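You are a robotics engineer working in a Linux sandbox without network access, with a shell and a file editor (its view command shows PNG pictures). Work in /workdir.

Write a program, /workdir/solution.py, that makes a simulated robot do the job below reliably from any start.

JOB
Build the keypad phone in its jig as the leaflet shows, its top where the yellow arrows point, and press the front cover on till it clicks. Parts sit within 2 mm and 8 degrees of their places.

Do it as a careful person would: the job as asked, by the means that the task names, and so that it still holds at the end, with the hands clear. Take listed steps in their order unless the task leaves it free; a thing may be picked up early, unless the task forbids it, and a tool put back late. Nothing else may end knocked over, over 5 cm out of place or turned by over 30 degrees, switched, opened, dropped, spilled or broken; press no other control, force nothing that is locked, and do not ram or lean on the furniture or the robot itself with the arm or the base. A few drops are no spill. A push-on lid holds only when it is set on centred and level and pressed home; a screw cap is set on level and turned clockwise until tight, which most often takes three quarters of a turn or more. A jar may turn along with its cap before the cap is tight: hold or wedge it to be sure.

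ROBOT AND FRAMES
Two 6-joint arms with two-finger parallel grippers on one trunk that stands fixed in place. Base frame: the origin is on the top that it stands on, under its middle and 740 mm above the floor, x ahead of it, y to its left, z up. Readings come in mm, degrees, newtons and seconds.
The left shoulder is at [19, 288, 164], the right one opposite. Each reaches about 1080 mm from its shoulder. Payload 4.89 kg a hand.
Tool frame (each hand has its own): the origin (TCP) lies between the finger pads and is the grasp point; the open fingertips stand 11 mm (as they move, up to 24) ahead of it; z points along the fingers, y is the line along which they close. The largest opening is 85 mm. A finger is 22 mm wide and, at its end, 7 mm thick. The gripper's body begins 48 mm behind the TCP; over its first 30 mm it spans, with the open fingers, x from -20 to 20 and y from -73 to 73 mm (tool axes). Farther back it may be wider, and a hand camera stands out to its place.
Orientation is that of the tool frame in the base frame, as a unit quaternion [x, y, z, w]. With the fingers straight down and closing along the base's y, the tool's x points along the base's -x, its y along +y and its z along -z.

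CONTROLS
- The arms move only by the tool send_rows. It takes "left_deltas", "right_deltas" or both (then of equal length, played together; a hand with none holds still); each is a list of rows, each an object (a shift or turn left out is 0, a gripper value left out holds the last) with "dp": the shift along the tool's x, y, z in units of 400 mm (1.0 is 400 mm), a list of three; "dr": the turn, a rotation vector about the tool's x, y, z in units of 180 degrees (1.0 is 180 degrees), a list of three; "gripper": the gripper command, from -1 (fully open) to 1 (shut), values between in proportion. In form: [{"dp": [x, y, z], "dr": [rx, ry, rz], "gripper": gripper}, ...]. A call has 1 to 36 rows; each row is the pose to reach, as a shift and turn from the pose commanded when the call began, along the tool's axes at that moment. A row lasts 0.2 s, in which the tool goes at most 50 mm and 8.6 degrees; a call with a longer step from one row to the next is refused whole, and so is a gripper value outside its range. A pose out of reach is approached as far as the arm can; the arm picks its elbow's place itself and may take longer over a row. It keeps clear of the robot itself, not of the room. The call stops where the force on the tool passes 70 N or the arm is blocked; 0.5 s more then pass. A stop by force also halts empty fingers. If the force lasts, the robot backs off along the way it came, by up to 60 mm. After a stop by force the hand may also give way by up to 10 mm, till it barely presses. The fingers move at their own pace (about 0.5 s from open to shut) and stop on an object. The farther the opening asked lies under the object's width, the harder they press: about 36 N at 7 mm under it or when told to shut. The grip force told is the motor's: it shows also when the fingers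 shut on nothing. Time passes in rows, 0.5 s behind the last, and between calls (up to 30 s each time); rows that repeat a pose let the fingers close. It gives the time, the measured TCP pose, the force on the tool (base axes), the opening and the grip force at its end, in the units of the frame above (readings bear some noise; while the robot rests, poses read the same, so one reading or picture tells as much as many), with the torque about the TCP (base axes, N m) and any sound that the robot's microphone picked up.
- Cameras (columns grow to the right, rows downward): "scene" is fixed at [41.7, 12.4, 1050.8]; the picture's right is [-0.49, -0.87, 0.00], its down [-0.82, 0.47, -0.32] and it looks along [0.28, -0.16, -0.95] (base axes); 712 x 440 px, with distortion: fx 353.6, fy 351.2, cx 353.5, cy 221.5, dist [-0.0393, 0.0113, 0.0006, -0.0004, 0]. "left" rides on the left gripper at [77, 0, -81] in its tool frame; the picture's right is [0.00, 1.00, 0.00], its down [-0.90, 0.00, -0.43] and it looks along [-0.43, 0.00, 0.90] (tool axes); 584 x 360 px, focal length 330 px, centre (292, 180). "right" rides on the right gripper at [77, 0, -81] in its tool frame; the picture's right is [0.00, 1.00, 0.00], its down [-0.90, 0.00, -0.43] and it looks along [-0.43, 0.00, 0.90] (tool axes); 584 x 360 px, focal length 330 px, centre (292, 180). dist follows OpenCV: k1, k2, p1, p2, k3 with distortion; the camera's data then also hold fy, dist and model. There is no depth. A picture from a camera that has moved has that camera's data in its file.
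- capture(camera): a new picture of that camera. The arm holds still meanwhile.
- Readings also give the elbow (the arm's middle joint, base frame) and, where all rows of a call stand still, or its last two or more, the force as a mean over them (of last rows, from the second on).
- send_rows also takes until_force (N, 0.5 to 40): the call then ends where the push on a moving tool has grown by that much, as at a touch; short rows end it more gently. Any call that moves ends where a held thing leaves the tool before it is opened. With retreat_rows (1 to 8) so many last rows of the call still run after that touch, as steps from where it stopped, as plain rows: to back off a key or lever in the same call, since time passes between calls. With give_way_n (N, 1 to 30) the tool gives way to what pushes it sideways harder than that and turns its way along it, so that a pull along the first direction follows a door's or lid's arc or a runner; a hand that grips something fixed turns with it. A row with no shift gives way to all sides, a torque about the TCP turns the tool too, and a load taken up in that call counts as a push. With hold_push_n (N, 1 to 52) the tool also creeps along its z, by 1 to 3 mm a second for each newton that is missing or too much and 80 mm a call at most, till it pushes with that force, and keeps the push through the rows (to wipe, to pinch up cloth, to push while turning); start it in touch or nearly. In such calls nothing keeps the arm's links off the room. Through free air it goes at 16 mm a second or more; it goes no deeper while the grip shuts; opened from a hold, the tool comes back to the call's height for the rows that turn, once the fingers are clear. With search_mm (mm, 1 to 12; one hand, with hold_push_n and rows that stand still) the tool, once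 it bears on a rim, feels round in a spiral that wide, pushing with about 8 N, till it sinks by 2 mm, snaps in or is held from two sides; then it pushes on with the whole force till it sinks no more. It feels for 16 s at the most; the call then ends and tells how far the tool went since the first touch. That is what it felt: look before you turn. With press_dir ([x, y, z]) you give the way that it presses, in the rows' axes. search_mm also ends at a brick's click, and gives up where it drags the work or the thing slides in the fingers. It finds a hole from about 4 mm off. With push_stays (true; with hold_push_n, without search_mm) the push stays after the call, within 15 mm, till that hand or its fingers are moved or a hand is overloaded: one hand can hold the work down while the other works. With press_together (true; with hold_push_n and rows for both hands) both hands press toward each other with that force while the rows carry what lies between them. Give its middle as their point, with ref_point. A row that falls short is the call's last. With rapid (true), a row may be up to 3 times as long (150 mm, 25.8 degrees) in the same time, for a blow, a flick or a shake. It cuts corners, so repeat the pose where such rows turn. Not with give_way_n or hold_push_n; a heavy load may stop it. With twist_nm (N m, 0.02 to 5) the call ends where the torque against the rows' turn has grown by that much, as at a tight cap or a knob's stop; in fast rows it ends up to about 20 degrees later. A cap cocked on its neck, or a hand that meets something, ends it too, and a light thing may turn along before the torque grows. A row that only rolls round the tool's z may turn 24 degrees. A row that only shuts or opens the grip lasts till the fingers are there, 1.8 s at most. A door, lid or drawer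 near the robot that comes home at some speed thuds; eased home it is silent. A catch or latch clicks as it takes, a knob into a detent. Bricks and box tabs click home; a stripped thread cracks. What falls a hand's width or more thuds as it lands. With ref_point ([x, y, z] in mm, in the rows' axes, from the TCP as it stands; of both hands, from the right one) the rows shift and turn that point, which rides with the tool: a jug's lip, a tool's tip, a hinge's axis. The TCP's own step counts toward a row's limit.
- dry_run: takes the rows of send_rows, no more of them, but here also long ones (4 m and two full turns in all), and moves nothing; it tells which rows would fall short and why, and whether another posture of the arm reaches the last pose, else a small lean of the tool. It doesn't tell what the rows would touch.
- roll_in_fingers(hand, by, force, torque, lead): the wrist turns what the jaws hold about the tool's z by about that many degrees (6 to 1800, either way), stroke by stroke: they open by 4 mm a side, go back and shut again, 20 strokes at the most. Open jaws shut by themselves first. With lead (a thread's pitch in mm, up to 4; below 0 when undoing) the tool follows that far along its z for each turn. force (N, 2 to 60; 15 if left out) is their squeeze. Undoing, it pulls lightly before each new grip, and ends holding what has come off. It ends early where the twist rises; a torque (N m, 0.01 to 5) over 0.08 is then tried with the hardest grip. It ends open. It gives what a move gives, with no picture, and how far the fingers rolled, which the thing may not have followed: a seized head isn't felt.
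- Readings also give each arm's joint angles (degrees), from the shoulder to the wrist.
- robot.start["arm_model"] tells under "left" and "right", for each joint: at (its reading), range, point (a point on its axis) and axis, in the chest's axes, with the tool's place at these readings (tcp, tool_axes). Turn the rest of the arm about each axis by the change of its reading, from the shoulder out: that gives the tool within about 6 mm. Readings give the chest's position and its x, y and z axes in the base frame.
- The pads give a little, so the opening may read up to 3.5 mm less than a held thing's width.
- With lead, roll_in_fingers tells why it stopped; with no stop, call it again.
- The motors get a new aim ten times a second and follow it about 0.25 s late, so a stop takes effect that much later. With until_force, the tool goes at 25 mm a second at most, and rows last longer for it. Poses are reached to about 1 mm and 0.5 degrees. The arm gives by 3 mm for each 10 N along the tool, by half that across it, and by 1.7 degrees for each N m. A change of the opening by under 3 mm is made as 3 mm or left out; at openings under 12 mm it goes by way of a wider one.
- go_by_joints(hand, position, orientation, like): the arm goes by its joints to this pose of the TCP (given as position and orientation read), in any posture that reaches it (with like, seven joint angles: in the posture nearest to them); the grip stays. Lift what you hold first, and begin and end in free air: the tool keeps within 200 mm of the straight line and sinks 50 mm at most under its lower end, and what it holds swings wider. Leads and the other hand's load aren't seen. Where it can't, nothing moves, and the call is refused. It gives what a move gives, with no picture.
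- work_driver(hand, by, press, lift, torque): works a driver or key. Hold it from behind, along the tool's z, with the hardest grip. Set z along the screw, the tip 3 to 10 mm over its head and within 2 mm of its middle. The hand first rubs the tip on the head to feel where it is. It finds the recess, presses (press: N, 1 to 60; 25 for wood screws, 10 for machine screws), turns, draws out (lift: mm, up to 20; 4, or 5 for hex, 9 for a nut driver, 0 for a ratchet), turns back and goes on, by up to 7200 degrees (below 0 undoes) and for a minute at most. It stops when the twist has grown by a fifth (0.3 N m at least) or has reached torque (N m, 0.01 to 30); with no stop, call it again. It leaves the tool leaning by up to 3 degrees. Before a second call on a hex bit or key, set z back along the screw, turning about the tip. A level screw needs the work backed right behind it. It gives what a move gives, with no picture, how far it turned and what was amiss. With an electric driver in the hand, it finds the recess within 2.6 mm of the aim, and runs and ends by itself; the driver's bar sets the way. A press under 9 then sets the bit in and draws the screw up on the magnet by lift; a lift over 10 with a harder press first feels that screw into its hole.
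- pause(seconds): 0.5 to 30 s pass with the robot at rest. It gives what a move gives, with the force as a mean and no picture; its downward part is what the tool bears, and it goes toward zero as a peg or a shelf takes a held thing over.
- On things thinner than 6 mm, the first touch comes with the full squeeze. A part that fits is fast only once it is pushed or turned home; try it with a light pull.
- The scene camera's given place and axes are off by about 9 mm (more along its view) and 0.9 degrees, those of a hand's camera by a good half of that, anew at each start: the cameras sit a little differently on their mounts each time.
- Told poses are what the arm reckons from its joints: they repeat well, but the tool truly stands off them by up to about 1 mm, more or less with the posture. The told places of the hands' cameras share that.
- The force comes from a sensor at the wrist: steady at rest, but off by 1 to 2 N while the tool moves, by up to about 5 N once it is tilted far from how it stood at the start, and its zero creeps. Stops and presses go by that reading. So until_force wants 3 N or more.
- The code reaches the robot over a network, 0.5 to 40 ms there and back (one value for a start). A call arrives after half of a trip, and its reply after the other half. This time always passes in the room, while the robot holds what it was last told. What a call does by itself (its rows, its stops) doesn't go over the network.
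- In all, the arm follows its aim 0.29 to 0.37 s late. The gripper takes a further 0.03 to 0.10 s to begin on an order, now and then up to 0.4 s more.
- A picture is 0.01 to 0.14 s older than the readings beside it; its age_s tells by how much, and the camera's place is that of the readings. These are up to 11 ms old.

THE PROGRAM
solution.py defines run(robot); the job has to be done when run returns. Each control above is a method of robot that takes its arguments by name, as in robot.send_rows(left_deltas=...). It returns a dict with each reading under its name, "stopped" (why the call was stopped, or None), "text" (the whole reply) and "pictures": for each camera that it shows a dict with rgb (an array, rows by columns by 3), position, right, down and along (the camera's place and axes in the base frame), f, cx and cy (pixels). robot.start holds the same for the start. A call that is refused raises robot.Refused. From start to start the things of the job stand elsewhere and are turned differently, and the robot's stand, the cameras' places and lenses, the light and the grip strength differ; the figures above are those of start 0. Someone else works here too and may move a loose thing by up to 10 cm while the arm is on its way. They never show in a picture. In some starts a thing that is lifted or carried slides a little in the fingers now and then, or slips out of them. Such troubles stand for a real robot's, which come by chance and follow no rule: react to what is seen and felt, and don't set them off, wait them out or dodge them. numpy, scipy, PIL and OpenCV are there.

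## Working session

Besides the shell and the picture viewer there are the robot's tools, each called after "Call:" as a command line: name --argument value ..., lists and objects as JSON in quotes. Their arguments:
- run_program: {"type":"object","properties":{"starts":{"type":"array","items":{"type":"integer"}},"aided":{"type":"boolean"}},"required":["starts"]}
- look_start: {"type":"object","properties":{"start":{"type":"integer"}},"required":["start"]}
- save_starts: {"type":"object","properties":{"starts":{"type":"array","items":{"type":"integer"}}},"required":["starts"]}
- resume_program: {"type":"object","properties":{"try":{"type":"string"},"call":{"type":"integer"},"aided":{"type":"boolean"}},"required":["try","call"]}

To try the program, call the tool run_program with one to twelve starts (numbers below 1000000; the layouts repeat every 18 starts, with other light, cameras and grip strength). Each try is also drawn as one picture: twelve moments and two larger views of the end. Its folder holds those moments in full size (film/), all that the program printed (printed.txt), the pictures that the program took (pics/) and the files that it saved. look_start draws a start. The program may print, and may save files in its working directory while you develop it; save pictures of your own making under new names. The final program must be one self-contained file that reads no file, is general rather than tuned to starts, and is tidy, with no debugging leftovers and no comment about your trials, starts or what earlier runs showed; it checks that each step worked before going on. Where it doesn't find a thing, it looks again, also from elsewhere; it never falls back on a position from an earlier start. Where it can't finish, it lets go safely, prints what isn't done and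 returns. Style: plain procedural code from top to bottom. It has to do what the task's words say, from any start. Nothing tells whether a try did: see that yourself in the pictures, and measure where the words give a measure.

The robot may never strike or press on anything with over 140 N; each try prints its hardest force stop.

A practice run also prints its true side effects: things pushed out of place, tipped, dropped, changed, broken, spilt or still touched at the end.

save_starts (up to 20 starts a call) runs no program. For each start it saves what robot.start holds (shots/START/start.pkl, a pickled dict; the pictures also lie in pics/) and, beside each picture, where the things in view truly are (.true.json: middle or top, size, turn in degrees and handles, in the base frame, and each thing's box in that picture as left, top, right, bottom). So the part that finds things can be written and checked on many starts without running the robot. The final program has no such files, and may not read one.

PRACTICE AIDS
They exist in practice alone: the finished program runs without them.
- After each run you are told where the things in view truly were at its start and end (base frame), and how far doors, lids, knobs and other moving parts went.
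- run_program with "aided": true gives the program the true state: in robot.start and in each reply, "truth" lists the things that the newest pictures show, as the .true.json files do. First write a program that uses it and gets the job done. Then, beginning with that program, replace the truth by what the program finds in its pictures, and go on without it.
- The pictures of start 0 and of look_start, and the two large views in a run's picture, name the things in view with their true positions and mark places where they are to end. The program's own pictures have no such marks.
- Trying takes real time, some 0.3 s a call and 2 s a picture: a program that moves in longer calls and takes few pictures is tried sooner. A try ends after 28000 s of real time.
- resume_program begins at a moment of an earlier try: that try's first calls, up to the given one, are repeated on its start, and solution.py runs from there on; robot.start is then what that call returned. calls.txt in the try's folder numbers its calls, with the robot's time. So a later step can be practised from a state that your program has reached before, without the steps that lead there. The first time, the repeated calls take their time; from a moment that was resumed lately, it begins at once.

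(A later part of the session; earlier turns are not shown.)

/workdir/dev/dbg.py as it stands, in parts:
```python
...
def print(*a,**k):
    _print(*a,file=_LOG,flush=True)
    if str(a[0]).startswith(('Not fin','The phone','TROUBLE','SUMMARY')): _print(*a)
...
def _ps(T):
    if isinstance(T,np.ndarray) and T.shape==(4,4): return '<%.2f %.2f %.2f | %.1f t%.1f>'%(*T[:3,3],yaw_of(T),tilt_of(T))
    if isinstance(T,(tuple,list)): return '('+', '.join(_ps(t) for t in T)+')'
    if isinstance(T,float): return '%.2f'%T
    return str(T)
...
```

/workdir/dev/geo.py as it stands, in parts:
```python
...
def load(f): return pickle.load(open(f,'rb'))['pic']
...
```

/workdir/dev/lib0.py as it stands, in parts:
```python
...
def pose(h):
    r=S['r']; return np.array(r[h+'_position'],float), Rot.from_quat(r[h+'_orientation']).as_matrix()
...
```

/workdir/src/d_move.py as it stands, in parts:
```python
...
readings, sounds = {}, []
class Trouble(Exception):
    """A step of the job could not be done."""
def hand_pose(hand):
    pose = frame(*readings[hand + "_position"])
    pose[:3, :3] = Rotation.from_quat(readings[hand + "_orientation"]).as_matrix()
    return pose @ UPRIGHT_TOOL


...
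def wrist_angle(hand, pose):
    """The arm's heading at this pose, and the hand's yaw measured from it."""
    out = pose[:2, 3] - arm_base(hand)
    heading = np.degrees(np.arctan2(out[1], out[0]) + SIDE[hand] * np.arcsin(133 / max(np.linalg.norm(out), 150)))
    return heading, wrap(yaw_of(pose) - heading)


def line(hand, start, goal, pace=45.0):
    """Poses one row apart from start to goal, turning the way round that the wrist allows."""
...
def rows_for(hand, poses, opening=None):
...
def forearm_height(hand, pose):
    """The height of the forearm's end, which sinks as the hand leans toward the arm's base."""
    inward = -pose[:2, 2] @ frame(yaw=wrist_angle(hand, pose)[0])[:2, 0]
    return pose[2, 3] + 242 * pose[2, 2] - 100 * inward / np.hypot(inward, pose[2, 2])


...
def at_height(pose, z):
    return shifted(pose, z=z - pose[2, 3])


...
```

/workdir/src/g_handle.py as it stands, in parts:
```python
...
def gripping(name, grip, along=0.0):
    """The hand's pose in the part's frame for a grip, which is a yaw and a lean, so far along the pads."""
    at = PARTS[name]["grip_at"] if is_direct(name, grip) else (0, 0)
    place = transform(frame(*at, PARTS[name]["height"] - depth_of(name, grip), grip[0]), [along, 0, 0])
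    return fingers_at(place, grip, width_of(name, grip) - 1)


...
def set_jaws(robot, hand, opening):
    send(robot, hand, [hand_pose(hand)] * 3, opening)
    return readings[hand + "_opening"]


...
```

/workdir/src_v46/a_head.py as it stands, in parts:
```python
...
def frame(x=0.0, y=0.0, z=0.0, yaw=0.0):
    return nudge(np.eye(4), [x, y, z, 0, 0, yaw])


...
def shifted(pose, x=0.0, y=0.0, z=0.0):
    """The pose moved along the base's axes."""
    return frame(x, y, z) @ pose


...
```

```bash
cd /workdir && cat dev/dbg.py dev/mk.sh dev/res.sh; grep -n -i "speaker" runs/053_start81/log.txt | head -20
```

```text
# ======== practice footer
import pickle
np.set_printoptions(precision=2,suppress=True,linewidth=200)
_LOG=open('log.txt','w'); _print=print
def print(*a,**k):
    _print(*a,file=_LOG,flush=True)
    if str(a[0]).startswith(('Not fin','The phone','TROUBLE','SUMMARY')): _print(*a)
_N=[0]; _TAG=['']; _CALLS=[0]; _TRUTH={}; _SEEN={}
TN={'rear shell':'rear shell','battery':'flat battery','loudspeaker':'round loudspeaker','camera':'square camera','torch':'torch lamp','headphone socket':'headphone socket','charging socket':'charging socket','motor':'vibration motor','main board':'main board','display':'display','earpiece':'earpiece','call key strip':'call key strip','keypad':'number keypad','front cover':'front cover'}
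def _ps(T):
    if isinstance(T,np.ndarray) and T.shape==(4,4): return '<%.2f %.2f %.2f | %.1f t%.1f>'%(*T[:3,3],yaw_of(T),tilt_of(T))
    if isinstance(T,(tuple,list)): return '('+', '.join(_ps(t) for t in T)+')'
    if isinstance(T,float): return '%.2f'%T
    return str(T)
def _tr(name):
    t=_TRUTH.get(TN.get(name.split(' on its')[0]))
    return '' if not t else f" TRUE {t['centre']} {wrap(t['yaw']+90):.0f} t{t['tilt']} z{t['foot_top_z']}"
class _Proxy:
    def __init__(s,r): s.r=r; s.start=r.start; s.Refused=r.Refused
    def __getattr__(s,k):
        def f(**kw):
            _CALLS[0]+=1
            r=getattr(s.r,k)(**kw)
            if k=='capture':
                hand=kw['camera']; _TRUTH.clear(); _TRUTH.update({t['name']:t for t in r.get('truth') or []}); _SEEN.update(_TRUTH)
                pickle.dump({'pic':r['pictures'][hand],'hand':hand,'r':{k:v for k,v in readings.items() if k not in('pictures','arm_model','text','truth')},'truth':r.get('truth'),'mount':mounts.get(hand)},open(f'v{_N[0]:03d}_{_TAG[0]}.pkl','wb')); _N[0]+=1
            elif k!='dry_run':
                _TRUTH.update({t['name']:t for t in r.get('truth') or []}); _SEEN.update(_TRUTH)
                extra={a:b for a,b in r.items() if a not in('text','pictures','truth','time','head pan, tilt') and b and not a.startswith(('stopped in','stops so','hardest press')) and not a.startswith(('left_','right_','chest')) and 'allow a turn' not in a}
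                if 'changed by as much' in str(extra.get('stopped')): extra.pop('stopped')
                if extra: print(f'      ! call {_CALLS[0]}',{a:str(b)[:75] for a,b in extra.items()},_ps([np.array(r[h+'_position']) for h in SIDE if h+'_deltas' in kw]),[r[h+'_force'] for h in SIDE if h+'_deltas' in kw])
            return r
        return f
def _wrap(fn,show):
    f=globals()[fn]
    def g(*a,**k):
        old=_TAG[0]; name=next((x for x in a if isinstance(x,str) and x in PARTS),None)
        if fn not in('lower','carry','best_fit'): _TAG[0]=fn+('-'+name.replace(' ','_') if name else '')
        n0=_N[0]; r=f(*a,**k); _TAG[0]=old
        print(f'[{_CALLS[0]} v{n0}] {fn}',show(a,r),_tr(name) if name and _N[0]>n0 else '')
        return r
    globals()[fn]=g
_wrap('calibrate',lambda a,r:(a[1],_ps(jig_poses[a[1]]),mounts[a[1]][:3,3]-TOLD_MOUNT[:3,3]))
_wrap('survey',lambda a,r:(a[1],len(r)))
_wrap('examine',lambda a,r:f'{a[2]} guess {_ps(a[3])} -> {_ps(r)}')
_wrap('examine_toppled',lambda a,r:f'{a[3]} -> {_ps(r)}')
_wrap('overview',lambda a,r:sum(v is not None for v in r))
_wrap('changed_places',lambda a,r:f'{np.round(r).tolist()}'+_tr(a[2]))
_wrap('reach_for',lambda a,r:_ps(r))
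_wrap('look_around',lambda a,r:_ps(r))
_wrap('drag',lambda a,r:f'turn {a[4]:.0f} F {readings[a[1]+"_force"]} {_ps(hand_pose(a[1]))}'+_tr(a[2]))
_wrap('straddle',lambda a,r:f'{r} over {over(a[1],a[3]@gripping(a[2],a[4],r or 0)):.1f}')
_wrap('grasp',lambda a,r:f'{r} {readings[a[1]+"_opening"]}' )
_wrap('tip_over',lambda a,r:_ps(r))
_wrap('turn_over',lambda a,r:_ps(r))
_wrap('set_down',lambda a,r:_ps(hand_pose(a[1])))
_wrap('best_fit',lambda a,r:_ps(r))
_wrap('pick',lambda a,r:f"{_ps(r)} opening {readings[a[1]+'_opening']} f {readings[a[1]+'_grasp_force']}")
_wrap('lower',lambda a,r:f"err {hand_pose(a[1])[:3,3]-a[2][:3,3]} yaw {wrap(yaw_of(hand_pose(a[1]))-yaw_of(a[2])):.2f} F {readings[a[1]+'_force']}")
_wrap('has_slid',lambda a,r:f"{r} {_ps(working['slide'])} opening {readings[a[2]['hand']+'_opening']} at {_ps(a[3]['pose']@a[1])}"+_tr(a[0]))
_wrap('feel_top',lambda a,r:f"{a[2]} {_ps(r)} F {readings[a[1]+'_force']}"+_tr(a[2]))
_wrap('press_home',lambda a,r:f"{a[2]} {r}")
_wrap('look_at_support',lambda a,r:_ps(placed[PARTS[a[2]]['rests_on']]))
_wrap('note_placed',lambda a,r:f"{a[1]} err {step_between(seat_of(a[0],a[1]),turned_like(a[1],a[2],0))}")
_refine=refine
def refine(views,model,pose,*a,**k):
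    r=_refine(views,model,pose,*a,**k)
    if _TAG[0].startswith(('pick')):
        d=(np.linalg.inv(views[0]['pose'])@r-np.linalg.inv(views[0]['pose'])@pose)[:3,3]
        print('      refine: hand-frame shift',d[:2],'yaw %.1f'%step_between(pose,r)[5],'q %.2f'%quality(views[0],model,r))
    return r
_wrap('fit_part',lambda a,r:f'=========== {a[1]} done')
_wrap('press_cover',lambda a,r:'')
_fit=fit_part
def fit_part(robot,name,last_pose=None):
    if last_pose is not None:
        print('      MEND',name); return _fit(robot,name,last_pose)
    if not _SAVED: pickle.dump(surveys,open('surveys.pkl','wb')); _SAVED.append(1)
    pickle.dump((mounts,jig_poses,placed,{**working,'spares':spares},_CALLS[0],name,{k:m['solids'] for k,m in MODELS.items() if k in ORDER}),open('state_'+name.replace(' ','_')+'.pkl','wb'))
    print(f'[{_CALLS[0]}] ----------- {name}')
    return _fit(robot,name)
_wrap('is_still_seated',lambda a,r:f'{a[2]} {r}')
_SAVED=[]
_run=run
def run(robot): _run(_Proxy(robot))
#!/bin/bash
# mk.sh [footer.py]: build solution.py from src (+ practice footer)
cd /workdir; cat src/[a-y]_*.py $@ > solution.py; python3 -c "import ast;ast.parse(open('solution.py').read())" && wc -l solution.py
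#!/bin/bash
# res.sh RUN part [last part]: build a practice program that resumes before that part; prints the call number
cd /workdir
cat > dev/_res.py <<E

def run(robot):
    robot=_Proxy(robot); readings.update(robot.start)
    m,j,p,w,n,first,sol=pickle.load(open('/workdir/runs/$1/state_$2.pkl','rb'))
    for k in ORDER: MODELS[k]['solids']=sol[k]
    mounts.update(m); jig_poses.update(j); placed.update(p); working.update(w); spares.update(w.get('spares',{})); _CALLS[0]=n
    surveys.update(pickle.load(open('/workdir/runs/$1/surveys.pkl','rb')))
    names=ORDER; last='$3'.replace('_',' ')
    try:
        for name in names[names.index(first):names.index(last)+1 if last else None]:
            if fit_part(robot,name) and not is_large(name): mend(robot)
        if not last: press_cover(robot)
    except Trouble as e: print('TROUBLE',e)
    rise(robot,working['hand'],150)
E
dev/mk.sh dev/dbg.py $4 dev/_res.py
python3 -c "import pickle;print('call',pickle.load(open('/workdir/runs/$1/state_$2.pkl','rb'))[4])"
55:[261] ----------- loudspeaker
58:[289 v58] examine loudspeaker guess <119.11 317.96 13.00 | 2.7 t0.0> -> <119.11 317.97 12.88 | 3.2 t0.0>  TRUE [120.0, 318.0, 16.0] 3 t0 z[13.0, 18.0]
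62:[622 v64] feel_top loudspeaker -0.17 F [-0.1, 1.0, -0.7] TRUE [120.0, 318.0, 16.0] 3 t0 z[13.0, 18.0] 
72:[659 v65] examine loudspeaker guess <119.11 317.97 12.88 | 3.2 t0.0> -> <118.78 318.04 13.00 | 3.1 t0.0>  TRUE [119.0, 318.0, 16.0] 2 t0 z[13.0, 18.0]
75:[981 v67] feel_top loudspeaker -0.30 F [0.1, 0.9, 0.0] TRUE [119.0, 318.0, 16.0] 2 t0 z[13.0, 18.0] 
84:[1012 v69] examine loudspeaker guess <91.52 121.58 13.00 | 93.8 t0.0> -> <90.69 123.69 9.52 | 93.6 t0.0>  TRUE [91.0, 122.0, 13.0] 92 t48 z[4.0, 22.0]
86:[1018 v72] feel_top loudspeaker 5.75 F [0.6, 0.1, 1.0] TRUE [91.0, 122.0, 13.0] 91 t46 z[4.0, 22.0] 
90:[1031 v73] examine loudspeaker guess <90.69 123.69 9.52 | 93.6 t0.0> -> <90.65 124.04 9.22 | 93.5 t0.0>  TRUE [91.0, 122.0, 13.0] 91 t45 z[4.0, 22.0]
92:[1037 v76] feel_top loudspeaker 3.35 F [0.8, -0.1, 0.7] TRUE [91.0, 124.0, 12.0] 91 t33 z[5.0, 20.0] 
99:[1056 v77] examine loudspeaker guess <90.65 124.04 9.22 | 93.5 t0.0> -> <90.76 127.75 5.22 | 93.9 t0.0>  TRUE [91.0, 128.0, 8.0] 87 t0 z[5.0, 10.0]
101:[1065 v79] feel_top loudspeaker -0.46 F [0.2, -0.6, 2.8] TRUE [91.0, 128.0, 8.0] 87 t0 z[5.0, 10.0] 
109:[1082 v80] examine loudspeaker guess <90.76 127.75 5.22 | 93.9 t0.0> -> <90.85 127.98 4.88 | 93.9 t0.0>  TRUE [91.0, 128.0, 8.0] 87 t0 z[5.0, 10.0]
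111:[1091 v82] feel_top loudspeaker -0.42 F [-0.5, 0.1, 0.1] TRUE [91.0, 128.0, 8.0] 87 t0 z[5.0, 10.0] 
120:[1117 v84] examine loudspeaker guess <90.77 127.53 13.00 | 93.7 t0.0> -> <90.16 126.86 4.78 | 93.8 t0.0>  TRUE [91.0, 127.0, 8.0] 88 t0 z[5.0, 10.0]
122:[1122 v86] feel_top loudspeaker 2.49 F [0.5, -0.1, 1.4] TRUE [91.0, 127.0, 8.0] 88 t0 z[5.0, 10.0] 
130:[1152 v87] examine loudspeaker guess <90.16 126.86 4.78 | 93.8 t0.0> -> <87.74 126.70 5.32 | 93.9 t0.0>  TRUE [88.0, 127.0, 8.0] 90 t0 z[5.0, 10.0]
132:[1157 v89] feel_top loudspeaker -0.86 F [1.2, 0.3, 1.7] TRUE [88.0, 127.0, 8.0] 90 t0 z[5.0, 10.0] 
140:[1173 v90] examine loudspeaker guess <87.74 126.70 5.32 | 93.9 t0.0> -> <87.90 126.96 5.11 | 94.1 t0.0>  TRUE [88.0, 127.0, 8.0] 90 t0 z[5.0, 10.0]
142:[1182 v92] feel_top loudspeaker -0.45 F [-0.1, -0.2, 2.7] TRUE [88.0, 127.0, 8.0] 90 t0 z[5.0, 10.0] 
150:[1200 v93] examine loudspeaker guess <87.90 126.96 5.11 | 94.1 t0.0> -> <87.76 126.90 5.03 | 94.5 t0.0>  TRUE [88.0, 127.0, 8.0] 90 t0 z[5.0, 10.0]
```

```bash
cd /workdir && sed -n 55,84p runs/053_start81/log.txt | cut -c1-260; ls runs/053_start81 | grep -v pkl; sed -n 288,345p runs/053_start81/calls.txt | cut -c1-200
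```

```text
[261] ----------- loudspeaker
[264 v57] look_at_support <-0.22 0.33 22.00 | -0.2 t0.0> 
[289 v60] best_fit (0.94, <119.11 317.97 12.88 | 3.2 t0.0>) 
[289 v58] examine loudspeaker guess <119.11 317.96 13.00 | 2.7 t0.0> -> <119.11 317.97 12.88 | 3.2 t0.0>  TRUE [120.0, 318.0, 16.0] 3 t0 z[13.0, 18.0]
[301 v60] overview 4 
      ! call 409 {'stopped': "stopped in row 10 (right hand): the arm was blocked (arm near the robot's b"} ([130.9 296.9  81.3]) [[0.6, 0.4, 0.1]]
[617 v64] reach_for (0, 60) 
[622 v64] feel_top loudspeaker -0.17 F [-0.1, 1.0, -0.7] TRUE [120.0, 318.0, 16.0] 3 t0 z[13.0, 18.0] 
      refine: hand-frame shift [ 0.   -0.03] yaw -5.2 q 0.90
      ! call 626 {'right hand out of reach, approached as far as the arm can': "row 2 (row 2: the arm would meet the robot's body; short by 5.0 mm and 1.0 "} ([134.4 318.8  45.1]) [[2.7, -2.5, 0.0]]
[627 v65] lower err [ 0.05 -0.26  2.71] yaw -0.26 F [0.6, -1.1, -1.3] 
      ! call 630 {'right hand out of reach, approached as far as the arm can': "row 1 (row 1: the arm would meet the robot's body; short by 12.0 mm and 1.0"} ([137.2 319.3  57.4]) [[1.2, -1.1, -0.7]]
      ! call 631 {'stopped': "stopped in row 1 (right hand): the arm was blocked (hand on the robot's bod", 'right hand out of reach, approached as far as the arm can': "row 1 (row 1: the arm would meet the robot's body; short by 4.0 mm and 0.0 "} ([137.4 319.
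[631 v65] lower err [ 0.25  0.11 22.21] yaw -0.68 F [1.3, -1.3, -3.2] 
[633 v65] straddle None over 22.2 
[633 v64] pick None opening 23.2 f 0.0  TRUE [119.0, 318.0, 16.0] 2 t0 z[13.0, 18.0]
[659 v67] best_fit (0.94, <118.78 318.04 13.00 | 3.1 t0.0>) 
[659 v65] examine loudspeaker guess <119.11 317.97 12.88 | 3.2 t0.0> -> <118.78 318.04 13.00 | 3.1 t0.0>  TRUE [119.0, 318.0, 16.0] 2 t0 z[13.0, 18.0]
      ! call 743 {'stopped': "stopped in row 10 (right hand): the arm was blocked (arm near the robot's b"} ([112.7 304.8  67.2]) [[1.8, 0.2, -0.1]]
[976 v67] reach_for (330, 60) 
[981 v67] feel_top loudspeaker -0.30 F [0.1, 0.9, 0.0] TRUE [119.0, 318.0, 16.0] 2 t0 z[13.0, 18.0] 
      refine: hand-frame shift [ 0.01 -0.04] yaw 0.3 q 0.99
[991 v68] lower err [ 0.01  0.34 -0.59] yaw -0.38 F [0.7, 1.0, -1.0] 
[993 v68] straddle 0 over -2.6 
[995 v68] grasp True 17.7 
[995 v67] pick <9.03 0.00 -23.35 | 48.8 t59.6> opening 17.7 f 19.1  TRUE [119.0, 318.0, 16.0] 2 t1 z[13.0, 19.0]
      ! call 998 {'right hand out of reach, approached as far as the arm can': "row 1 (row 1: the arm would meet the robot's body; short by 8.0 mm and 0.0 "} ([132.9 311.4  32.3]) [[0.3, 1.1, -0.6]]
[1002 v69] set_down <98.10 135.60 46.10 | 62.3 t59.3> 
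[1012 v72] best_fit (0.71, <90.69 123.69 9.52 | 92.6 t0.0>) 
[1012 v69] examine loudspeaker guess <91.52 121.58 13.00 | 93.8 t0.0> -> <90.69 123.69 9.52 | 93.6 t0.0>  TRUE [91.0, 122.0, 13.0] 92 t48 z[4.0, 22.0]
calls.txt
film
film.png
log.txt
pics
printed.txt
solution.py
288 304.0 s send_rows
289 304.0 s capture
290 304.1 s dry_run
291 307.1 s send_rows
292 307.1 s capture
293 307.2 s dry_run
294 308.9 s send_rows
295 308.9 s capture
296 308.9 s dry_run
297 310.6 s send_rows
298 310.7 s capture
299 310.7 s dry_run
300 312.4 s send_rows
301 312.5 s capture
302 312.6 s dry_run
303 312.6 s dry_run
304 312.6 s dry_run
305 312.6 s dry_run
306 312.7 s dry_run
307 312.7 s dry_run
308 312.7 s dry_run
309 312.8 s dry_run
310 312.8 s dry_run
311 312.8 s dry_run
312 312.9 s dry_run
313 312.9 s dry_run
314 312.9 s dry_run
315 312.9 s dry_run
316 313.0 s dry_run
317 313.0 s dry_run
318 313.0 s dry_run
319 313.1 s dry_run
320 313.1 s dry_run
321 313.1 s dry_run
322 313.1 s dry_run
323 313.2 s dry_run
324 313.2 s dry_run
325 313.2 s dry_run
326 313.2 s dry_run
327 313.3 s dry_run
328 313.3 s dry_run
329 313.3 s dry_run
330 313.4 s dry_run
331 313.4 s dry_run
332 313.4 s dry_run
333 313.5 s dry_run
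334 313.5 s dry_run
335 313.5 s dry_run
336 313.5 s dry_run
337 313.6 s dry_run
338 313.6 s dry_run
339 313.6 s dry_run
340 313.6 s dry_run
341 313.7 s dry_run
342 313.7 s dry_run
343 313.7 s dry_run
344 313.8 s dry_run
345 313.8 s dry_run
```

```bash
cd /workdir && sed -n 404,416p runs/053_start81/calls.txt; cat > dev/_x.py <<'E'

def fit_part(robot,name,last_pose=None):
    hand='right'; pose=frame(119.1,318,13,3.2)
    _print(_ps(hand_pose(hand)),readings['right_joint angles'],readings['right_elbow'],readings['right_opening'])
    for grip in ((300,45),(285,45),(285,38),(120,-30)):
        goal=pose@gripping(name,grip)
        for m in (3,8):
            around=[shifted(goal,x,y,z) for z in (0,20) for x in (-m,m) for y in (-m,m)]
            way = [at_height(p, max(p[2, 3], 68)) for p in (hand_pose(hand), goal)]
            poses=[hand_pose(hand)]
            for g in way+[goal]+around: poses+=line(hand,poses[-1],g)[::-6][::-1]
            r=robot.dry_run(right_deltas=rows_for(hand,poses[1:]))
            _print(_ps(goal),grip,m,len(poses),forearm_height(hand,goal),wrist_angle(hand,goal),r['text'][:330])
    raise Trouble('x')
E
dev/mk.sh dev/dbg.py dev/_x.py dev/_res.py
```

```text
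404 315.5 s dry_run
405 315.6 s dry_run
406 315.6 s dry_run
407 315.6 s dry_run
408 315.7 s dry_run
409 318.5 s send_rows
410 320.6 s send_rows
411 320.6 s dry_run
412 320.7 s dry_run
413 320.7 s dry_run
414 320.7 s dry_run
415 320.8 s dry_run
416 320.8 s dry_run
1619 solution.py
```

Call:
resume_program --try "runs/053_start81" --call 410 --aided true

```text
start 81: the program ran to its end; ended at 322 s after 9 calls; force stops 0; side effects: none; picture: runs/057_start81/film.png
truly, at the start (base frame, mm): rear shell middle [95.0, 121.0, 19.0], turned -87.0 degrees; flat battery middle [56.0, 290.0, 16.0], turned -87.0 degrees; main board middle [91.0, 201.0, 14.0], turned -87.0 degrees; display middle [141.0, -218.0, 15.0], turned -87.0 degrees; call key strip middle [145.0, -279.0, 16.0], turned -87.0 degrees; number keypad middle [216.0, -213.0, 16.0], turned -87.0 degrees; front cover middle [171.0, -136.0, 10.0], turned -87.0 degrees; leaflet middle [479.0, 104.0, 133.0], turned -84.0 degrees
truly, at the end (base frame, mm): rear shell middle [222.0, 0.0, 28.0], turned -90.0 degrees; flat battery middle [208.0, 1.0, 26.0], turned -91.0 degrees; round loudspeaker middle [120.0, 318.0, 16.0], turned -87.0 degrees; square camera middle [122.0, 273.0, 16.0], turned -87.0 degrees; torch lamp middle [187.0, 171.0, 16.0], turned -87.0 degrees; headphone socket middle [185.0, 221.0, 16.0], turned -87.0 degrees; main board middle [91.0, 201.0, 14.0], turned -87.0 degrees; display middle [141.0, -218.0, 15.0], turned -87.0 degrees; call key strip middle [145.0, -279.0, 16.0], turned -87.0 degrees; number keypad middle [216.0, -213.0, 16.0], turned -87.0 degrees; front cover middle [171.0, -136.0, 10.0], turned -87.0 degrees; parts board middle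 [115.0, 213.0, 7.0], turned -87.0 degrees; leaflet middle [479.0, 104.0, 133.0], turned -84.0 degrees; parts board middle [195.0, -196.0, 7.0], turned -87.0 degrees
egrees about the base axes)
<124.25 310.12 38.47 | -56.8 t45.0> (300, 45) 8 16 154.49804399875532 (np.float64(74.50824779312775), np.float64(-131.30824779312775)) right hand would fall short: row 7, 9, 12, 13, 15 (row 7: the arm would meet the robot's body; short by 22.0 mm and 1.0 degrees; no clear posture reaches the last pose from here; it does with the tool turned by [-26.0, 1.0, 15.0] degrees about the base axes)
<122.04 309.06 38.47 | -71.8 t45.0> (285, 45) 3 16 145.56459638503202 (np.float64(74.65552334142458), np.float64(-146.45552334142462)) right hand would fall short: row 7, 12, 13, 15 (row 7: the arm would meet the robot's body; short by 20.0 mm and 1.0 degrees; no clear posture reaches the last pose from here; it does with the tool turned by [-8.0, -10.0, -7.0] degrees about the base axes)
<122.04 309.06 38.47 | -71.8 t45.0> (285, 45) 8 16 145.56459638503202 (np.float64(74.65552334142458), np.float64(-146.45552334142462)) right hand would fall short: row 7, 9, 12, 13, 15 (row 7: the arm would meet the robot's body; short by 20.0 mm and 1.0 degrees; no clear posture reaches the last pose from here; it does with the tool turned by [7.0, -20.0, -21.0] degrees about the base axes)
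<121.07 312.02 39.43 | -71.8 t38.0> (285, 38) 3 16 175.50039934571566 (np.float64(74.79198638436425), np.float64(-146.5919863843643)) right hand would fall short: row 6, 7, 8, 9, 12, 13, 14, 15 (row 6: the arm would meet the robot's body; short by 3.0 mm and 3.0 degrees; no clear posture reaches the last pose from here)
<121.07 312.02 39.43 | -71.8 t38.0> (285, 38) 8 16 175.50039934571566 (np.float64(74.79198638436425), np.float64(-146.5919863843643)) right hand would fall short: row 6, 7, 9, 12, 13, 15 (row 6: the arm would meet the robot's body; short by 3.0 mm and 3.0 degrees; no clear posture reaches the last pose from here)
<120.54 315.80 40.05 | 123.2 t30.0> (120, -30) 3 13 213.77222845166966 (np.float64(74.91050813897668), np.float64(48.28949186102329)) right hand would fall short: row 3, 4, 5, 6, 7, 8, 9, 10, 11, 12 (row 3: the arm would meet the robot's body; short by 5.0 mm and 1.0 degrees; no clear posture reaches the last pose from here)
<120.54 315.80 40.05 | 123.2 t30.0> (120, -30) 8 13 213.77222845166966 (np.float64(74.91050813897668), np.float64(48.28949186102329)) right hand would fall short: row 3, 4, 6, 8, 9, 10, 12 (row 3: the arm would meet the robot's body; short by 5.0 mm and 1.0 degrees; no clear posture reaches the last pose from here)
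TROUBLE x
```

```bash
cd /workdir && cut -c1-420 runs/057_start81/printed.txt; grep -n "call 409" runs/053_start81/log.txt; python3 - <<'E'
import pickle,glob
for f in sorted(glob.glob('runs/053_start81/v06[0-5]*.pkl')):
    d=pickle.load(open(f,'rb')); r=d['r']
    print(f,r['right_position'],r['right_joint angles'],r['right_elbow'],r['left_position'],r['left_joint angles'])
E
```

```text
<181.20 189.10 150.30 | 90.2 t0.1> [66.3, 21.0, 0.0, 94.5, 115.6, 89.9, -23.9] [115.0, -278.0, 561.1] 0.0
<124.25 310.12 38.47 | -56.8 t45.0> (300, 45) 3 16 154.49804399875532 (np.float64(74.50824779312775), np.float64(-131.30824779312775)) right hand would fall short: row 7, 12, 13, 15 (row 7: the arm would meet the robot's body; short by 22.0 mm and 1.0 degrees; no clear posture reaches the last pose from here; it does with the tool turned by [-5.0, -12.0, -7.0] degrees about the base axes)
<124.25 310.12 38.47 | -56.8 t45.0> (300, 45) 8 16 154.49804399875532 (np.float64(74.50824779312775), np.float64(-131.30824779312775)) right hand would fall short: row 7, 9, 12, 13, 15 (row 7: the arm would meet the robot's body; short by 22.0 mm and 1.0 degrees; no clear posture reaches the last pose from here; it does with the tool turned by [-26.0, 1.0, 15.0] degrees about the base axes)
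<122.04 309.06 38.47 | -71.8 t45.0> (285, 45) 3 16 145.56459638503202 (np.float64(74.65552334142458), np.float64(-146.45552334142462)) right hand would fall short: row 7, 12, 13, 15 (row 7: the arm would meet the robot's body; short by 20.0 mm and 1.0 degrees; no clear posture reaches the last pose from here; it does with the tool turned by [-8.0, -10.0, -7.0] degrees about the base axes)
<122.04 309.06 38.47 | -71.8 t45.0> (285, 45) 8 16 145.56459638503202 (np.float64(74.65552334142458), np.float64(-146.45552334142462)) right hand would fall short: row 7, 9, 12, 13, 15 (row 7: the arm would meet the robot's body; short by 20.0 mm and 1.0 degrees; no clear posture reaches the last pose from here; it does with the tool turned by [7.0, -20.0, -21.0] degrees about the base axes)
<121.07 312.02 39.43 | -71.8 t38.0> (285, 38) 3 16 175.50039934571566 (np.float64(74.79198638436425), np.float64(-146.5919863843643)) right hand would fall short: row 6, 7, 8, 9, 12, 13, 14, 15 (row 6: the arm would meet the robot's body; short by 3.0 mm and 3.0 degrees; no clear posture reaches the last pose from here)
<121.07 312.02 39.43 | -71.8 t38.0> (285, 38) 8 16 175.50039934571566 (np.float64(74.79198638436425), np.float64(-146.5919863843643)) right hand would fall short: row 6, 7, 9, 12, 13, 15 (row 6: the arm would meet the robot's body; short by 3.0 mm and 3.0 degrees; no clear posture reaches the last pose from here)
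<120.54 315.80 40.05 | 123.2 t30.0> (120, -30) 3 13 213.77222845166966 (np.float64(74.91050813897668), np.float64(48.28949186102329)) right hand would fall short: row 3, 4, 5, 6, 7, 8, 9, 10, 11, 12 (row 3: the arm would meet the robot's body; short by 5.0 mm and 1.0 degrees; no clear posture reaches the last pose from here)
<120.54 315.80 40.05 | 123.2 t30.0> (120, -30) 8 13 213.77222845166966 (np.float64(74.91050813897668), np.float64(48.28949186102329)) right hand would fall short: row 3, 4, 6, 8, 9, 10, 12 (row 3: the arm would meet the robot's body; short by 5.0 mm and 1.0 degrees; no clear posture reaches the last pose from here)
TROUBLE x
60:      ! call 409 {'stopped': "stopped in row 10 (right hand): the arm was blocked (arm near the robot's b"} ([130.9 296.9  81.3]) [[0.6, 0.4, 0.1]]
runs/053_start81/v060_overview.pkl [181.0, -50.1, 149.2] [51.5, -10.4, 0.0, 129.5, 118.8, 89.5, -38.4] [7.0, -475.8, 582.1] [9.8, 92.1, 679.1] [74.9, -0.7, 0.0, 32.9, 32.2, 90.0, -0.1]
runs/053_start81/v061_overview.pkl [182.1, 30.4, 149.7] [58.3, 1.1, 0.0, 119.1, 120.2, 90.3, -31.5] [58.0, -409.0, 589.0] [9.7, 92.1, 679.1] [74.9, -0.7, 0.0, 32.9, 32.2, 90.0, -0.1]
runs/053_start81/v062_overview.pkl [181.0, 110.1, 150.4] [62.8, 11.3, 0.0, 107.4, 118.7, 89.9, -27.3] [92.0, -343.0, 581.1] [9.7, 92.1, 679.1] [74.9, -0.7, 0.0, 32.9, 32.2, 90.0, -0.1]
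runs/053_start81/v063_overview.pkl [181.3, 189.6, 149.6] [66.2, 21.1, 0.0, 94.4, 115.4, 89.9, -23.9] [115.0, -277.0, 559.8] [9.7, 92.0, 679.1] [74.9, -0.7, 0.0, 32.9, 32.2, 90.0, -0.1]
runs/053_start81/v064_pick-loudspeaker.pkl [134.5, 317.2, 46.2] [59.7, 58.0, 0.0, 54.9, 68.3, 44.2, 36.7] [236.0, -105.1, 389.0] [9.7, 92.1, 679.1] [74.9, -0.7, 0.0, 32.9, 32.2, 90.0, -0.1]
runs/053_start81/v065_examine-loudspeaker.pkl [170.2, 285.3, 68.0] [70.2, 37.4, 0.0, 81.8, 119.4, 89.8, -113.2] [141.1, -174.2, 501.0] [9.7, 92.1, 679.1] [74.9, -0.7, 0.0, 32.9, 32.2, 90.0, -0.1]
```

```bash
cd /workdir && cat > dev/_x.py <<'E'

def fit_part(robot,name,last_pose=None):
    hand='right'; pose=frame(119.1,318,13,3.2)
    for op in (85,30,0,85):
      set_jaws(robot,hand,op); set_jaws(robot,hand,op)
      _print(_ps(hand_pose(hand)),readings['right_joint angles'],readings['right_opening'])
      for grip in ((300,45),(120,-30)):
        goal=pose@gripping(name,grip)
        for m in (8,):
            around=[shifted(goal,x,y,z) for z in (0,20) for x in (-m,m) for y in (-m,m)]
            way = [at_height(p, max(p[2, 3], 68)) for p in (hand_pose(hand), goal)]
            poses=[hand_pose(hand)]
            for g in way+[goal]+around: poses+=line(hand,poses[-1],g)[::-6][::-1]
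            r=robot.dry_run(right_deltas=rows_for(hand,poses[1:]))
            _print('  ',grip,m,len(poses),r['text'][:130])
    raise Trouble('x')
E
dev/mk.sh dev/dbg.py dev/_x.py dev/_res.py
```

```text
1621 solution.py
```

Call:
resume_program --try "runs/053_start81" --call 410 --aided true

```text
start 81: the program ran to its end; ended at 334 s after 17 calls; force stops 0; side effects: none; picture: runs/058_start81/film.png
truly, at the start (base frame, mm): rear shell middle [95.0, 121.0, 19.0], turned -87.0 degrees; flat battery middle [56.0, 290.0, 16.0], turned -87.0 degrees; main board middle [91.0, 201.0, 14.0], turned -87.0 degrees; display middle [141.0, -218.0, 15.0], turned -87.0 degrees; call key strip middle [145.0, -279.0, 16.0], turned -87.0 degrees; number keypad middle [216.0, -213.0, 16.0], turned -87.0 degrees; front cover middle [171.0, -136.0, 10.0], turned -87.0 degrees; leaflet middle [479.0, 104.0, 133.0], turned -84.0 degrees
truly, at the end (base frame, mm): rear shell middle [222.0, 0.0, 28.0], turned -90.0 degrees; flat battery middle [208.0, 1.0, 26.0], turned -91.0 degrees; round loudspeaker middle [120.0, 318.0, 16.0], turned -87.0 degrees; square camera middle [122.0, 273.0, 16.0], turned -87.0 degrees; torch lamp middle [187.0, 171.0, 16.0], turned -87.0 degrees; headphone socket middle [185.0, 221.0, 16.0], turned -87.0 degrees; charging socket middle [182.0, 271.0, 16.0], turned -87.0 degrees; vibration motor middle [180.0, 321.0, 16.0], turned -87.0 degrees; main board middle [91.0, 201.0, 14.0], turned -87.0 degrees; display middle [141.0, -218.0, 15.0], turned -87.0 degrees; call key strip middle [145.0, -279.0, 16.0], turned -87.0 degrees; number keypad middle [216.0, -213.0, 16.0], turned -87.0 degrees; front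 cover middle [171.0, -136.0, 10.0], turned -87.0 degrees; parts board middle [115.0, 213.0, 7.0], turned -87.0 degrees; leaflet middle [479.0, 104.0, 133.0], turned -84.0 degrees; parts board middle [195.0, -196.0, 7.0], turned -87.0 degrees
<181.20 189.10 150.10 | 90.2 t0.2> [66.3, 21.1, 0.0, 94.4, 115.3, 90.1, -23.9] 85.1
   (300, 45) 8 15 every row is in reach
   (120, -30) 8 13 every row is in reach
<181.20 189.10 150.10 | 90.2 t0.2> [66.3, 21.1, 0.0, 94.4, 115.3, 90.1, -23.9] 30.0
   (300, 45) 8 15 right hand would fall short: row 6, 8, 11, 12 (row 6: the arm would meet the robot's body; short by 29.0 mm and 1.0 degrees; no cl
   (120, -30) 8 13 right hand would fall short: row 3, 4, 5, 6, 9, 10, 12 (row 3: the arm would meet the robot's body; short by 5.0 mm and 1.0 degree
<181.20 189.10 150.10 | 90.2 t0.2> [66.3, 21.1, 0.0, 94.4, 115.3, 90.1, -23.9] 0.0
   (300, 45) 8 15 right hand would fall short: row 6, 8, 11, 12, 14 (row 6: the arm would meet the robot's body; short by 24.0 mm and 2.0 degrees; n
   (120, -30) 8 13 right hand would fall short: row 3, 4, 5, 6, 8, 9, 10, 12 (row 3: the arm would meet the robot's body; short by 6.0 mm and 2.0 deg
<181.20 189.10 150.10 | 90.2 t0.2> [66.3, 21.1, 0.0, 94.4, 115.3, 90.1, -23.9] 85.1
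   (300, 45) 8 15 every row is in reach
   (120, -30) 8 13 every row is in reach
TROUBLE x
```

```bash
cd /workdir && for d in runs/*_start{9,27,45,63}; do [ -f $d/log.txt ] && { echo == $d; awk '/- loudspeaker/{p=1} p&&/- camera/{exit} p' $d/log.txt | grep -E "reach_for|!|pick|straddle|set_down|====" | cut -c1-230 | head -12; }; done
```

```text
== runs/023_start9
      ! call 271 {'head pan, tilt': '[9.3, 71.7]'} ([250.4  10.9  79.8]) [[-0.3, -0.2, -0.1]]
      ! call 280 {'head pan, tilt': '[9.3, 71.7]'} ([178.6 261.2  69.7]) [[0.4, 0.5, 0.0]]
      ! call 281 {'head pan, tilt': '[9.3, 71.7]'} ([170.5 286.   67.7]) [[0.0, 0.1, -0.4]]
      ! call 286 {'head pan, tilt': '[9.3, 71.7]'} ([155.1 319.1  68.3]) [[0.4, 0.4, -0.2]]
      ! call 308 {'head pan, tilt': '[9.3, 71.7]'} ([154.8 318.6 150.1]) [[0.0, 0.6, -0.3]]
== runs/024_start9
== runs/025_start27
      ! call 295 {'right hand out of reach, approached as far as the arm can': "row 5 (row 5: the arm would meet the robot's body; short by 6.0 mm and 0.0 "} ([121.9 309.9  67.7]) [[-0.4, 0.3, 0.6]]
[295 v53] reach_for (270, 30) 
      ! call 296 {'right hand out of reach, approached as far as the arm can': "row 1 (row 1: the arm would meet the robot's body; short by 11.0 mm and 0.0"} ([121.6 311.1  65.7]) [[-0.5, 0.7, 0.9]]
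      ! call 297 {'right hand out of reach, approached as far as the arm can': "row 2 (row 2: the arm would meet the robot's body; short by 5.0 mm and 0.0 "} ([121.7 311.   65.6]) [[-0.1, 0.1, 0.8]]
      ! call 298 {'right hand out of reach, approached as far as the arm can': "row 15 (row 15: the arm would meet the robot's body; short by 4.0 mm and 0."} ([121.7 311.4  57.3]) [[-1.0, 0.0, 0.5]]
[298 v53] pick None opening 0.0 f 20.0 
      ! call 303 {'stopped': "stopped in row 23 (right hand): the arm was blocked (arm near the robot's b"} ([139.1 236.8  67.5]) [[0.3, 0.6, 0.7]]
      ! call 352 {'right hand out of reach, approached as far as the arm can': "row 5 (row 5: the arm would meet the robot's body; short by 6.0 mm and 0.0 "} ([121.6 310.   67.4]) [[-0.3, -0.4, 0.4]]
[352 v55] reach_for (270, 30) 
      ! call 353 {'right hand out of reach, approached as far as the arm can': "row 1 (row 1: the arm would meet the robot's body; short by 12.0 mm and 0.0"} ([121.2 311.1  66.2]) [[-0.1, -0.6, 0.4]]
      ! call 354 {'right hand out of reach, approached as far as the arm can': "row 2 (row 2: the arm would meet the robot's body; short by 5.0 mm and 0.0 "} ([121.3 311.   65.1]) [[0.2, -0.5, 0.5]]
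      ! call 357 {'right hand out of reach, approached as far as the arm can': "row 1 (row 1: the arm would meet the robot's body; short by 8.0 mm and 1.0 "} ([121.6 310.7  51.1]) [[-0.6, -0.4, 0.6]]
== runs/034_start45
== runs/035_start45
[412 v57] reach_for (300, 45) 
      ! call 419 {'right hand out of reach, approached as far as the arm can': "row 1 (row 1: the arm would meet the robot's body; short by 3.0 mm and 1.0 "} ([123.4 310.5  50.1]) [[-0.2, -0.5, -0.9]]
[424 v57] pick <11.50 0.00 -24.39 | 67.9 t45.2> opening 17.6 f 19.1  TRUE [119.0, 318.0, 16.0] 3 t0 z[13.0, 19.0]
      ! call 426 {'right hand out of reach, approached as far as the arm can': "row 1 (row 1: the arm would meet the robot's body; short by 6.0 mm and 0.0 "} ([123.8 310.4  40.4]) [[-0.5, -0.7, -1.5]]
      ! call 428 {'stopped': 'stopped in row 5 (right hand): the arm was blocked (forearm on something ou', 'hardest press of base, trunk or arm so far': '49 N'} ([112.4 232.4  67.2]) [[-0.7, -0.9, -2.0]]
      ! call 429 {'hardest press of base, trunk or arm so far': '49 N'} ([112.3 232.3  67.3]) [[-0.8, -0.4, -2.2]]
      ! call 431 {'hardest press of base, trunk or arm so far': '49 N'} ([105.2 157.3  58.1]) [[-0.8, -0.6, -1.2]]
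      ! call 433 {'hardest press of base, trunk or arm so far': '49 N'} ([ 98.8 200.9  68.1]) [[0.2, -0.2, 0.4]]
      ! call 436 {'hardest press of base, trunk or arm so far': '49 N'} ([101.7 136.   68.2]) [[0.5, 0.0, 0.3]]
      ! call 437 {'hardest press of base, trunk or arm so far': '49 N'} ([102.2 130.   68.3]) [[0.1, 0.6, 0.3]]
      ! call 440 {'hardest press of base, trunk or arm so far': '49 N'} ([100.6 189.6  92.2]) [[0.5, 0.0, 0.4]]
      ! call 441 {'hardest press of base, trunk or arm so far': '49 N'} ([ 99.4 195.7  95.2]) [[0.6, -0.4, 0.0]]
== runs/036_start45
== runs/037_start45
== runs/038_start45
== runs/039_start63
[387 v51] reach_for (300, 45) 
      ! call 393 {'right hand out of reach, approached as far as the arm can': "row 1 (row 1: the arm would meet the robot's body; short by 6.0 mm and 0.0 "} ([124.4 310.3  42.7]) [[-1.6, -4.0, -0.3]]
      ! call 394 {'right hand out of reach, approached as far as the arm can': "row 1 (row 1: the arm would meet the robot's body; short by 10.0 mm and 1.0"} ([124.4 310.3  42.6]) [[-1.6, -4.1, -0.5]]
[395 v51] pick None opening 26.6 f 0.0  TRUE [115.0, 315.0, 16.0] 2 t0 z[13.0, 18.0]
[526 v54] reach_for (300, 45) 
      ! call 533 {'right hand out of reach, approached as far as the arm can': "row 1 (row 1: the arm would meet the robot's body; short by 3.0 mm and 1.0 "} ([120.2 307.   49. ]) [[-1.4, -4.0, -1.2]]
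      ! call 535 {'right hand out of reach, approached as far as the arm can': "row 2 (row 2: the arm would meet the robot's body; short by 6.0 mm and 1.0 "} ([120.2 306.9  48.9]) [[-1.7, -4.0, -1.4]]
      ! call 537 {'right hand out of reach, approached as far as the arm can': "row 1 (row 1: the arm would meet the robot's body; short by 4.0 mm and 1.0 "} ([120.3 306.9  43.6]) [[-1.3, -4.3, -1.0]]
      ! call 538 {'right hand out of reach, approached as far as the arm can': "row 1 (row 1: the arm would meet the robot's body; short by 4.0 mm and 1.0 "} ([120.3 306.9  43.6]) [[-1.6, -4.3, -0.7]]
      ! call 539 {'right hand out of reach, approached as far as the arm can': "row 1 (row 1: the arm would meet the robot's body; short by 4.0 mm and 1.0 "} ([120.3 306.9  43.6]) [[-1.7, -4.2, -1.0]]
      ! call 540 {'right hand out of reach, approached as far as the arm can': "row 1 (row 1: the arm would meet the robot's body; short by 4.0 mm and 1.0 "} ([120.3 306.9  43.6]) [[-1.4, -4.4, -1.0]]
      ! call 541 {'right hand out of reach, approached as far as the arm can': "row 1 (row 1: the arm would meet the robot's body; short by 4.0 mm and 1.0 "} ([120.3 306.9  43.6]) [[-1.6, -4.4, -0.7]]
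== runs/041_start63
[387 v3] reach_for (300, 45) 
      ! call 394 {'right hand out of reach, approached as far as the arm can': "row 1 (row 1: the arm would meet the robot's body; short by 4.0 mm and 1.0 "} ([124.5 310.   48.3]) [[-1.3, -4.2, -0.9]]
[397 v4] straddle 0 over 0.1 
[399 v3] pick <11.72 0.00 -24.60 | 67.9 t45.2> opening 17.8 f 19.1  TRUE [119.0, 318.0, 16.0] 3 t0 z[13.0, 19.0]
      ! call 401 {'right hand out of reach, approached as far as the arm can': "row 1 (row 1: the arm would meet the robot's body; short by 6.0 mm and 0.0 "} ([124.4 310.1  40.5]) [[-1.7, -4.0, -1.0]]
[405 v5] set_down <97.90 113.70 50.10 | -58.6 t45.0> 
[413 v7] reach_for (0, 0) 
[422 v8] straddle 0 over -0.7 
[424 v7] pick <0.25 0.00 -24.93 | 0.0 t0.2> opening 17.8 f 18.9  TRUE [93.0, 122.0, 16.0] 3 t0 z[13.0, 19.0]
[445 v0] fit_part =========== loudspeaker done  TRUE [250.0, 10.0, 26.0] 1 t0 z[24.0, 29.0]
== runs/042_start63
[387 v3] reach_for (300, 45) 
== runs/044_start63
[464 v67] reach_for (300, 45) 
      ! call 467 {'right hand out of reach, approached as far as the arm can': "row 1 (row 1: the arm would meet the robot's body; short by 4.0 mm and 0.0 "} ([125.2 310.6  56.9]) [[-1.9, -3.8, -0.3]]
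      ! call 471 {'right hand out of reach, approached as far as the arm can': "row 1 (row 1: the arm would meet the robot's body; short by 4.0 mm and 1.0 "} ([124.3 309.5  49.1]) [[-1.0, -3.8, -1.2]]
[475 v68] straddle 0 over -0.0 
[477 v67] pick <11.09 -0.00 -24.99 | 67.7 t44.8> opening 17.8 f 19.0  TRUE [120.0, 318.0, 16.0] 3 t1 z[13.0, 19.0]
      ! call 479 {'right hand out of reach, approached as far as the arm can': "row 1 (row 1: the arm would meet the robot's body; short by 6.0 mm and 0.0 "} ([125.4 310.   40.4]) [[-1.2, -3.4, -0.7]]
[483 v69] set_down <97.60 113.60 50.30 | -57.8 t44.9> 
[491 v71] reach_for (0, 0) 
[499 v72] straddle 0 over -0.2 
[501 v71] pick <-0.34 0.00 -25.33 | 0.0 t0.1> opening 17.8 f 19.2  TRUE [92.0, 122.0, 16.0] 3 t0 z[13.0, 18.0]
== runs/045_start63
== runs/046_start63
      ! call 535 {'stopped': "stopped in row 10 (right hand): the arm was blocked (arm near the robot's b"} ([132.5 291.7  84.7]) [[-1.6, -1.6, -0.6]]
[759 v91] reach_for (270, 60) 
      ! call 762 {'stopped': 'stopped in row 2 (right hand): the arm was blocked (forearm on something ou'} ([120.  303.5  75.1]) [[-2.4, -3.7, -0.9]]
      ! call 764 {'stopped': 'stopped in row 2 (right hand): the arm was blocked (forearm on something ou'} ([118.9 303.7  75.8]) [[-2.7, -4.3, -0.6]]
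      ! call 766 {'stopped': 'stopped in row 1 (right hand): the arm was blocked (forearm on something ou'} ([119.4 304.1  77.5]) [[-2.8, -4.4, -0.7]]
      ! call 769 {'stopped': 'stopped in row 1 (right hand): the arm was blocked (forearm on something ou'} ([121.9 301.1  74.8]) [[-2.4, -3.8, -0.9]]
[771 v92] straddle None over 39.9 
[771 v91] pick None opening 22.9 f 0.0  TRUE [120.0, 318.0, 16.0] 3 t0 z[13.0, 18.0]
      ! call 885 {'stopped': "stopped in row 10 (right hand): the arm was blocked (arm near the robot's b"} ([115.9 306.5  67.7]) [[-0.7, -1.4, -0.3]]
[1127 v94] reach_for (300, 60) 
[1144 v95] straddle 0 over -3.3 
[1146 v94] pick <8.63 -0.00 -23.05 | 74.1 t60.4> opening 17.8 f 17.3  TRUE [119.0, 317.0, 16.0] 3 t1 z[13.0, 19.0]
== runs/051_start63
      ! call 478 {'stopped': "stopped in row 10 (right hand): the arm was blocked (arm near the robot's b"} ([131.2 296.5  81.1]) [[-1.2, -1.1, -0.1]]
[686 v75] reach_for (0, 60) 
      ! call 695 {'right hand out of reach, approached as far as the arm can': "row 2 (row 2: the arm would meet the robot's body; short by 4.0 mm and 1.0 "} ([135.2 318.3  45.8]) [[4.6, -7.8, 0.5]]
      ! call 697 {'right hand out of reach, approached as far as the arm can': "row 1 (row 1: the arm would meet the robot's body; short by 4.0 mm and 2.0 "} ([135.5 318.1  40.7]) [[4.6, -7.9, 0.5]]
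      ! call 698 {'right hand out of reach, approached as far as the arm can': "row 1 (row 1: the arm would meet the robot's body; short by 4.0 mm and 1.0 "} ([135.5 318.1  40.7]) [[4.6, -8.1, 0.3]]
      ! call 699 {'right hand out of reach, approached as far as the arm can': "row 1 (row 1: the arm would meet the robot's body; short by 4.0 mm and 2.0 "} ([135.5 318.1  40.7]) [[4.4, -8.0, 0.5]]
      ! call 700 {'right hand out of reach, approached as far as the arm can': "row 1 (row 1: the arm would meet the robot's body; short by 4.0 mm and 2.0 "} ([135.5 318.1  40.7]) [[4.7, -8.0, 0.4]]
      ! call 701 {'right hand out of reach, approached as far as the arm can': "row 1 (row 1: the arm would meet the robot's body; short by 4.0 mm and 2.0 "} ([135.5 318.   40.7]) [[4.4, -8.2, 0.2]]
      ! call 702 {'right hand out of reach, approached as far as the arm can': "row 1 (row 1: the arm would meet the robot's body; short by 5.0 mm and 2.0 "} ([135.5 318.   40.7]) [[4.5, -8.3, 0.3]]
      ! call 703 {'right hand out of reach, approached as far as the arm can': "row 1 (row 1: the arm would meet the robot's body; short by 4.0 mm and 1.0 "} ([135.5 318.5  40.8]) [[5.4, -8.8, -2.7]]
      ! call 704 {'right hand out of reach, approached as far as the arm can': "row 1 (row 1: the arm would meet the robot's body; short by 3.0 mm and 1.0 "} ([134.9 317.9  41.4]) [[6.0, -8.1, -4.0]]
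      ! call 705 {'right hand out of reach, approached as far as the arm can': "row 1 (row 1: the arm would meet the robot's body; short by 4.0 mm and 1.0 "} ([134.9 317.9  41.4]) [[5.9, -8.0, -3.8]]
== runs/052_start63
```

```bash
cd /workdir && cat > dev/_x.py <<'E'

def fit_part(robot,name,last_pose=None):
    hand='right'; pose=frame(119.1,318,13,3.2)
    u=np.array([60-119.1,420-318]); u/=np.linalg.norm(u)
    set_jaws(robot,hand,27); set_jaws(robot,hand,27)
    _print('lean  '+' '.join('%4d'%y for y in range(0,360,15)))
    for lean in (-50,-40,-30,-15,0,15,30,38,45,52,60):
      out=[]
      for yaw in range(0,360,15):
        goal=frame(119.1,318,13)@gripping(name,(yaw,lean))
        def ok(d):
            g=shifted(goal,*u*d)
            way=[shifted(g,*-u*70,40),shifted(g,z=20),g]
            poses=[hand_pose(hand)]
            for w in way: poses+=line(hand,poses[-1],w)[::-6][::-1]
            return not any('short' in k for k in robot.dry_run(right_deltas=rows_for(hand,poses[1:])))
        if abs(wrist_angle(hand,goal)[1])>175: out.append('   w'); continue
        if not ok(-8): out.append('   .'); continue
        lo,hi=-8,24
        for _ in range(4):
            m=(lo+hi)//2
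            if ok(m): lo=m
            else: hi=m
        out.append('%3d'%lo+('f' if forearm_height(hand,goal)<120 else ' '))
      _print('%4d  '%lean+' '.join(out))
    raise Trouble('x')
E
dev/mk.sh dev/dbg.py dev/_x.py dev/_res.py
```

```text
1631 solution.py
```

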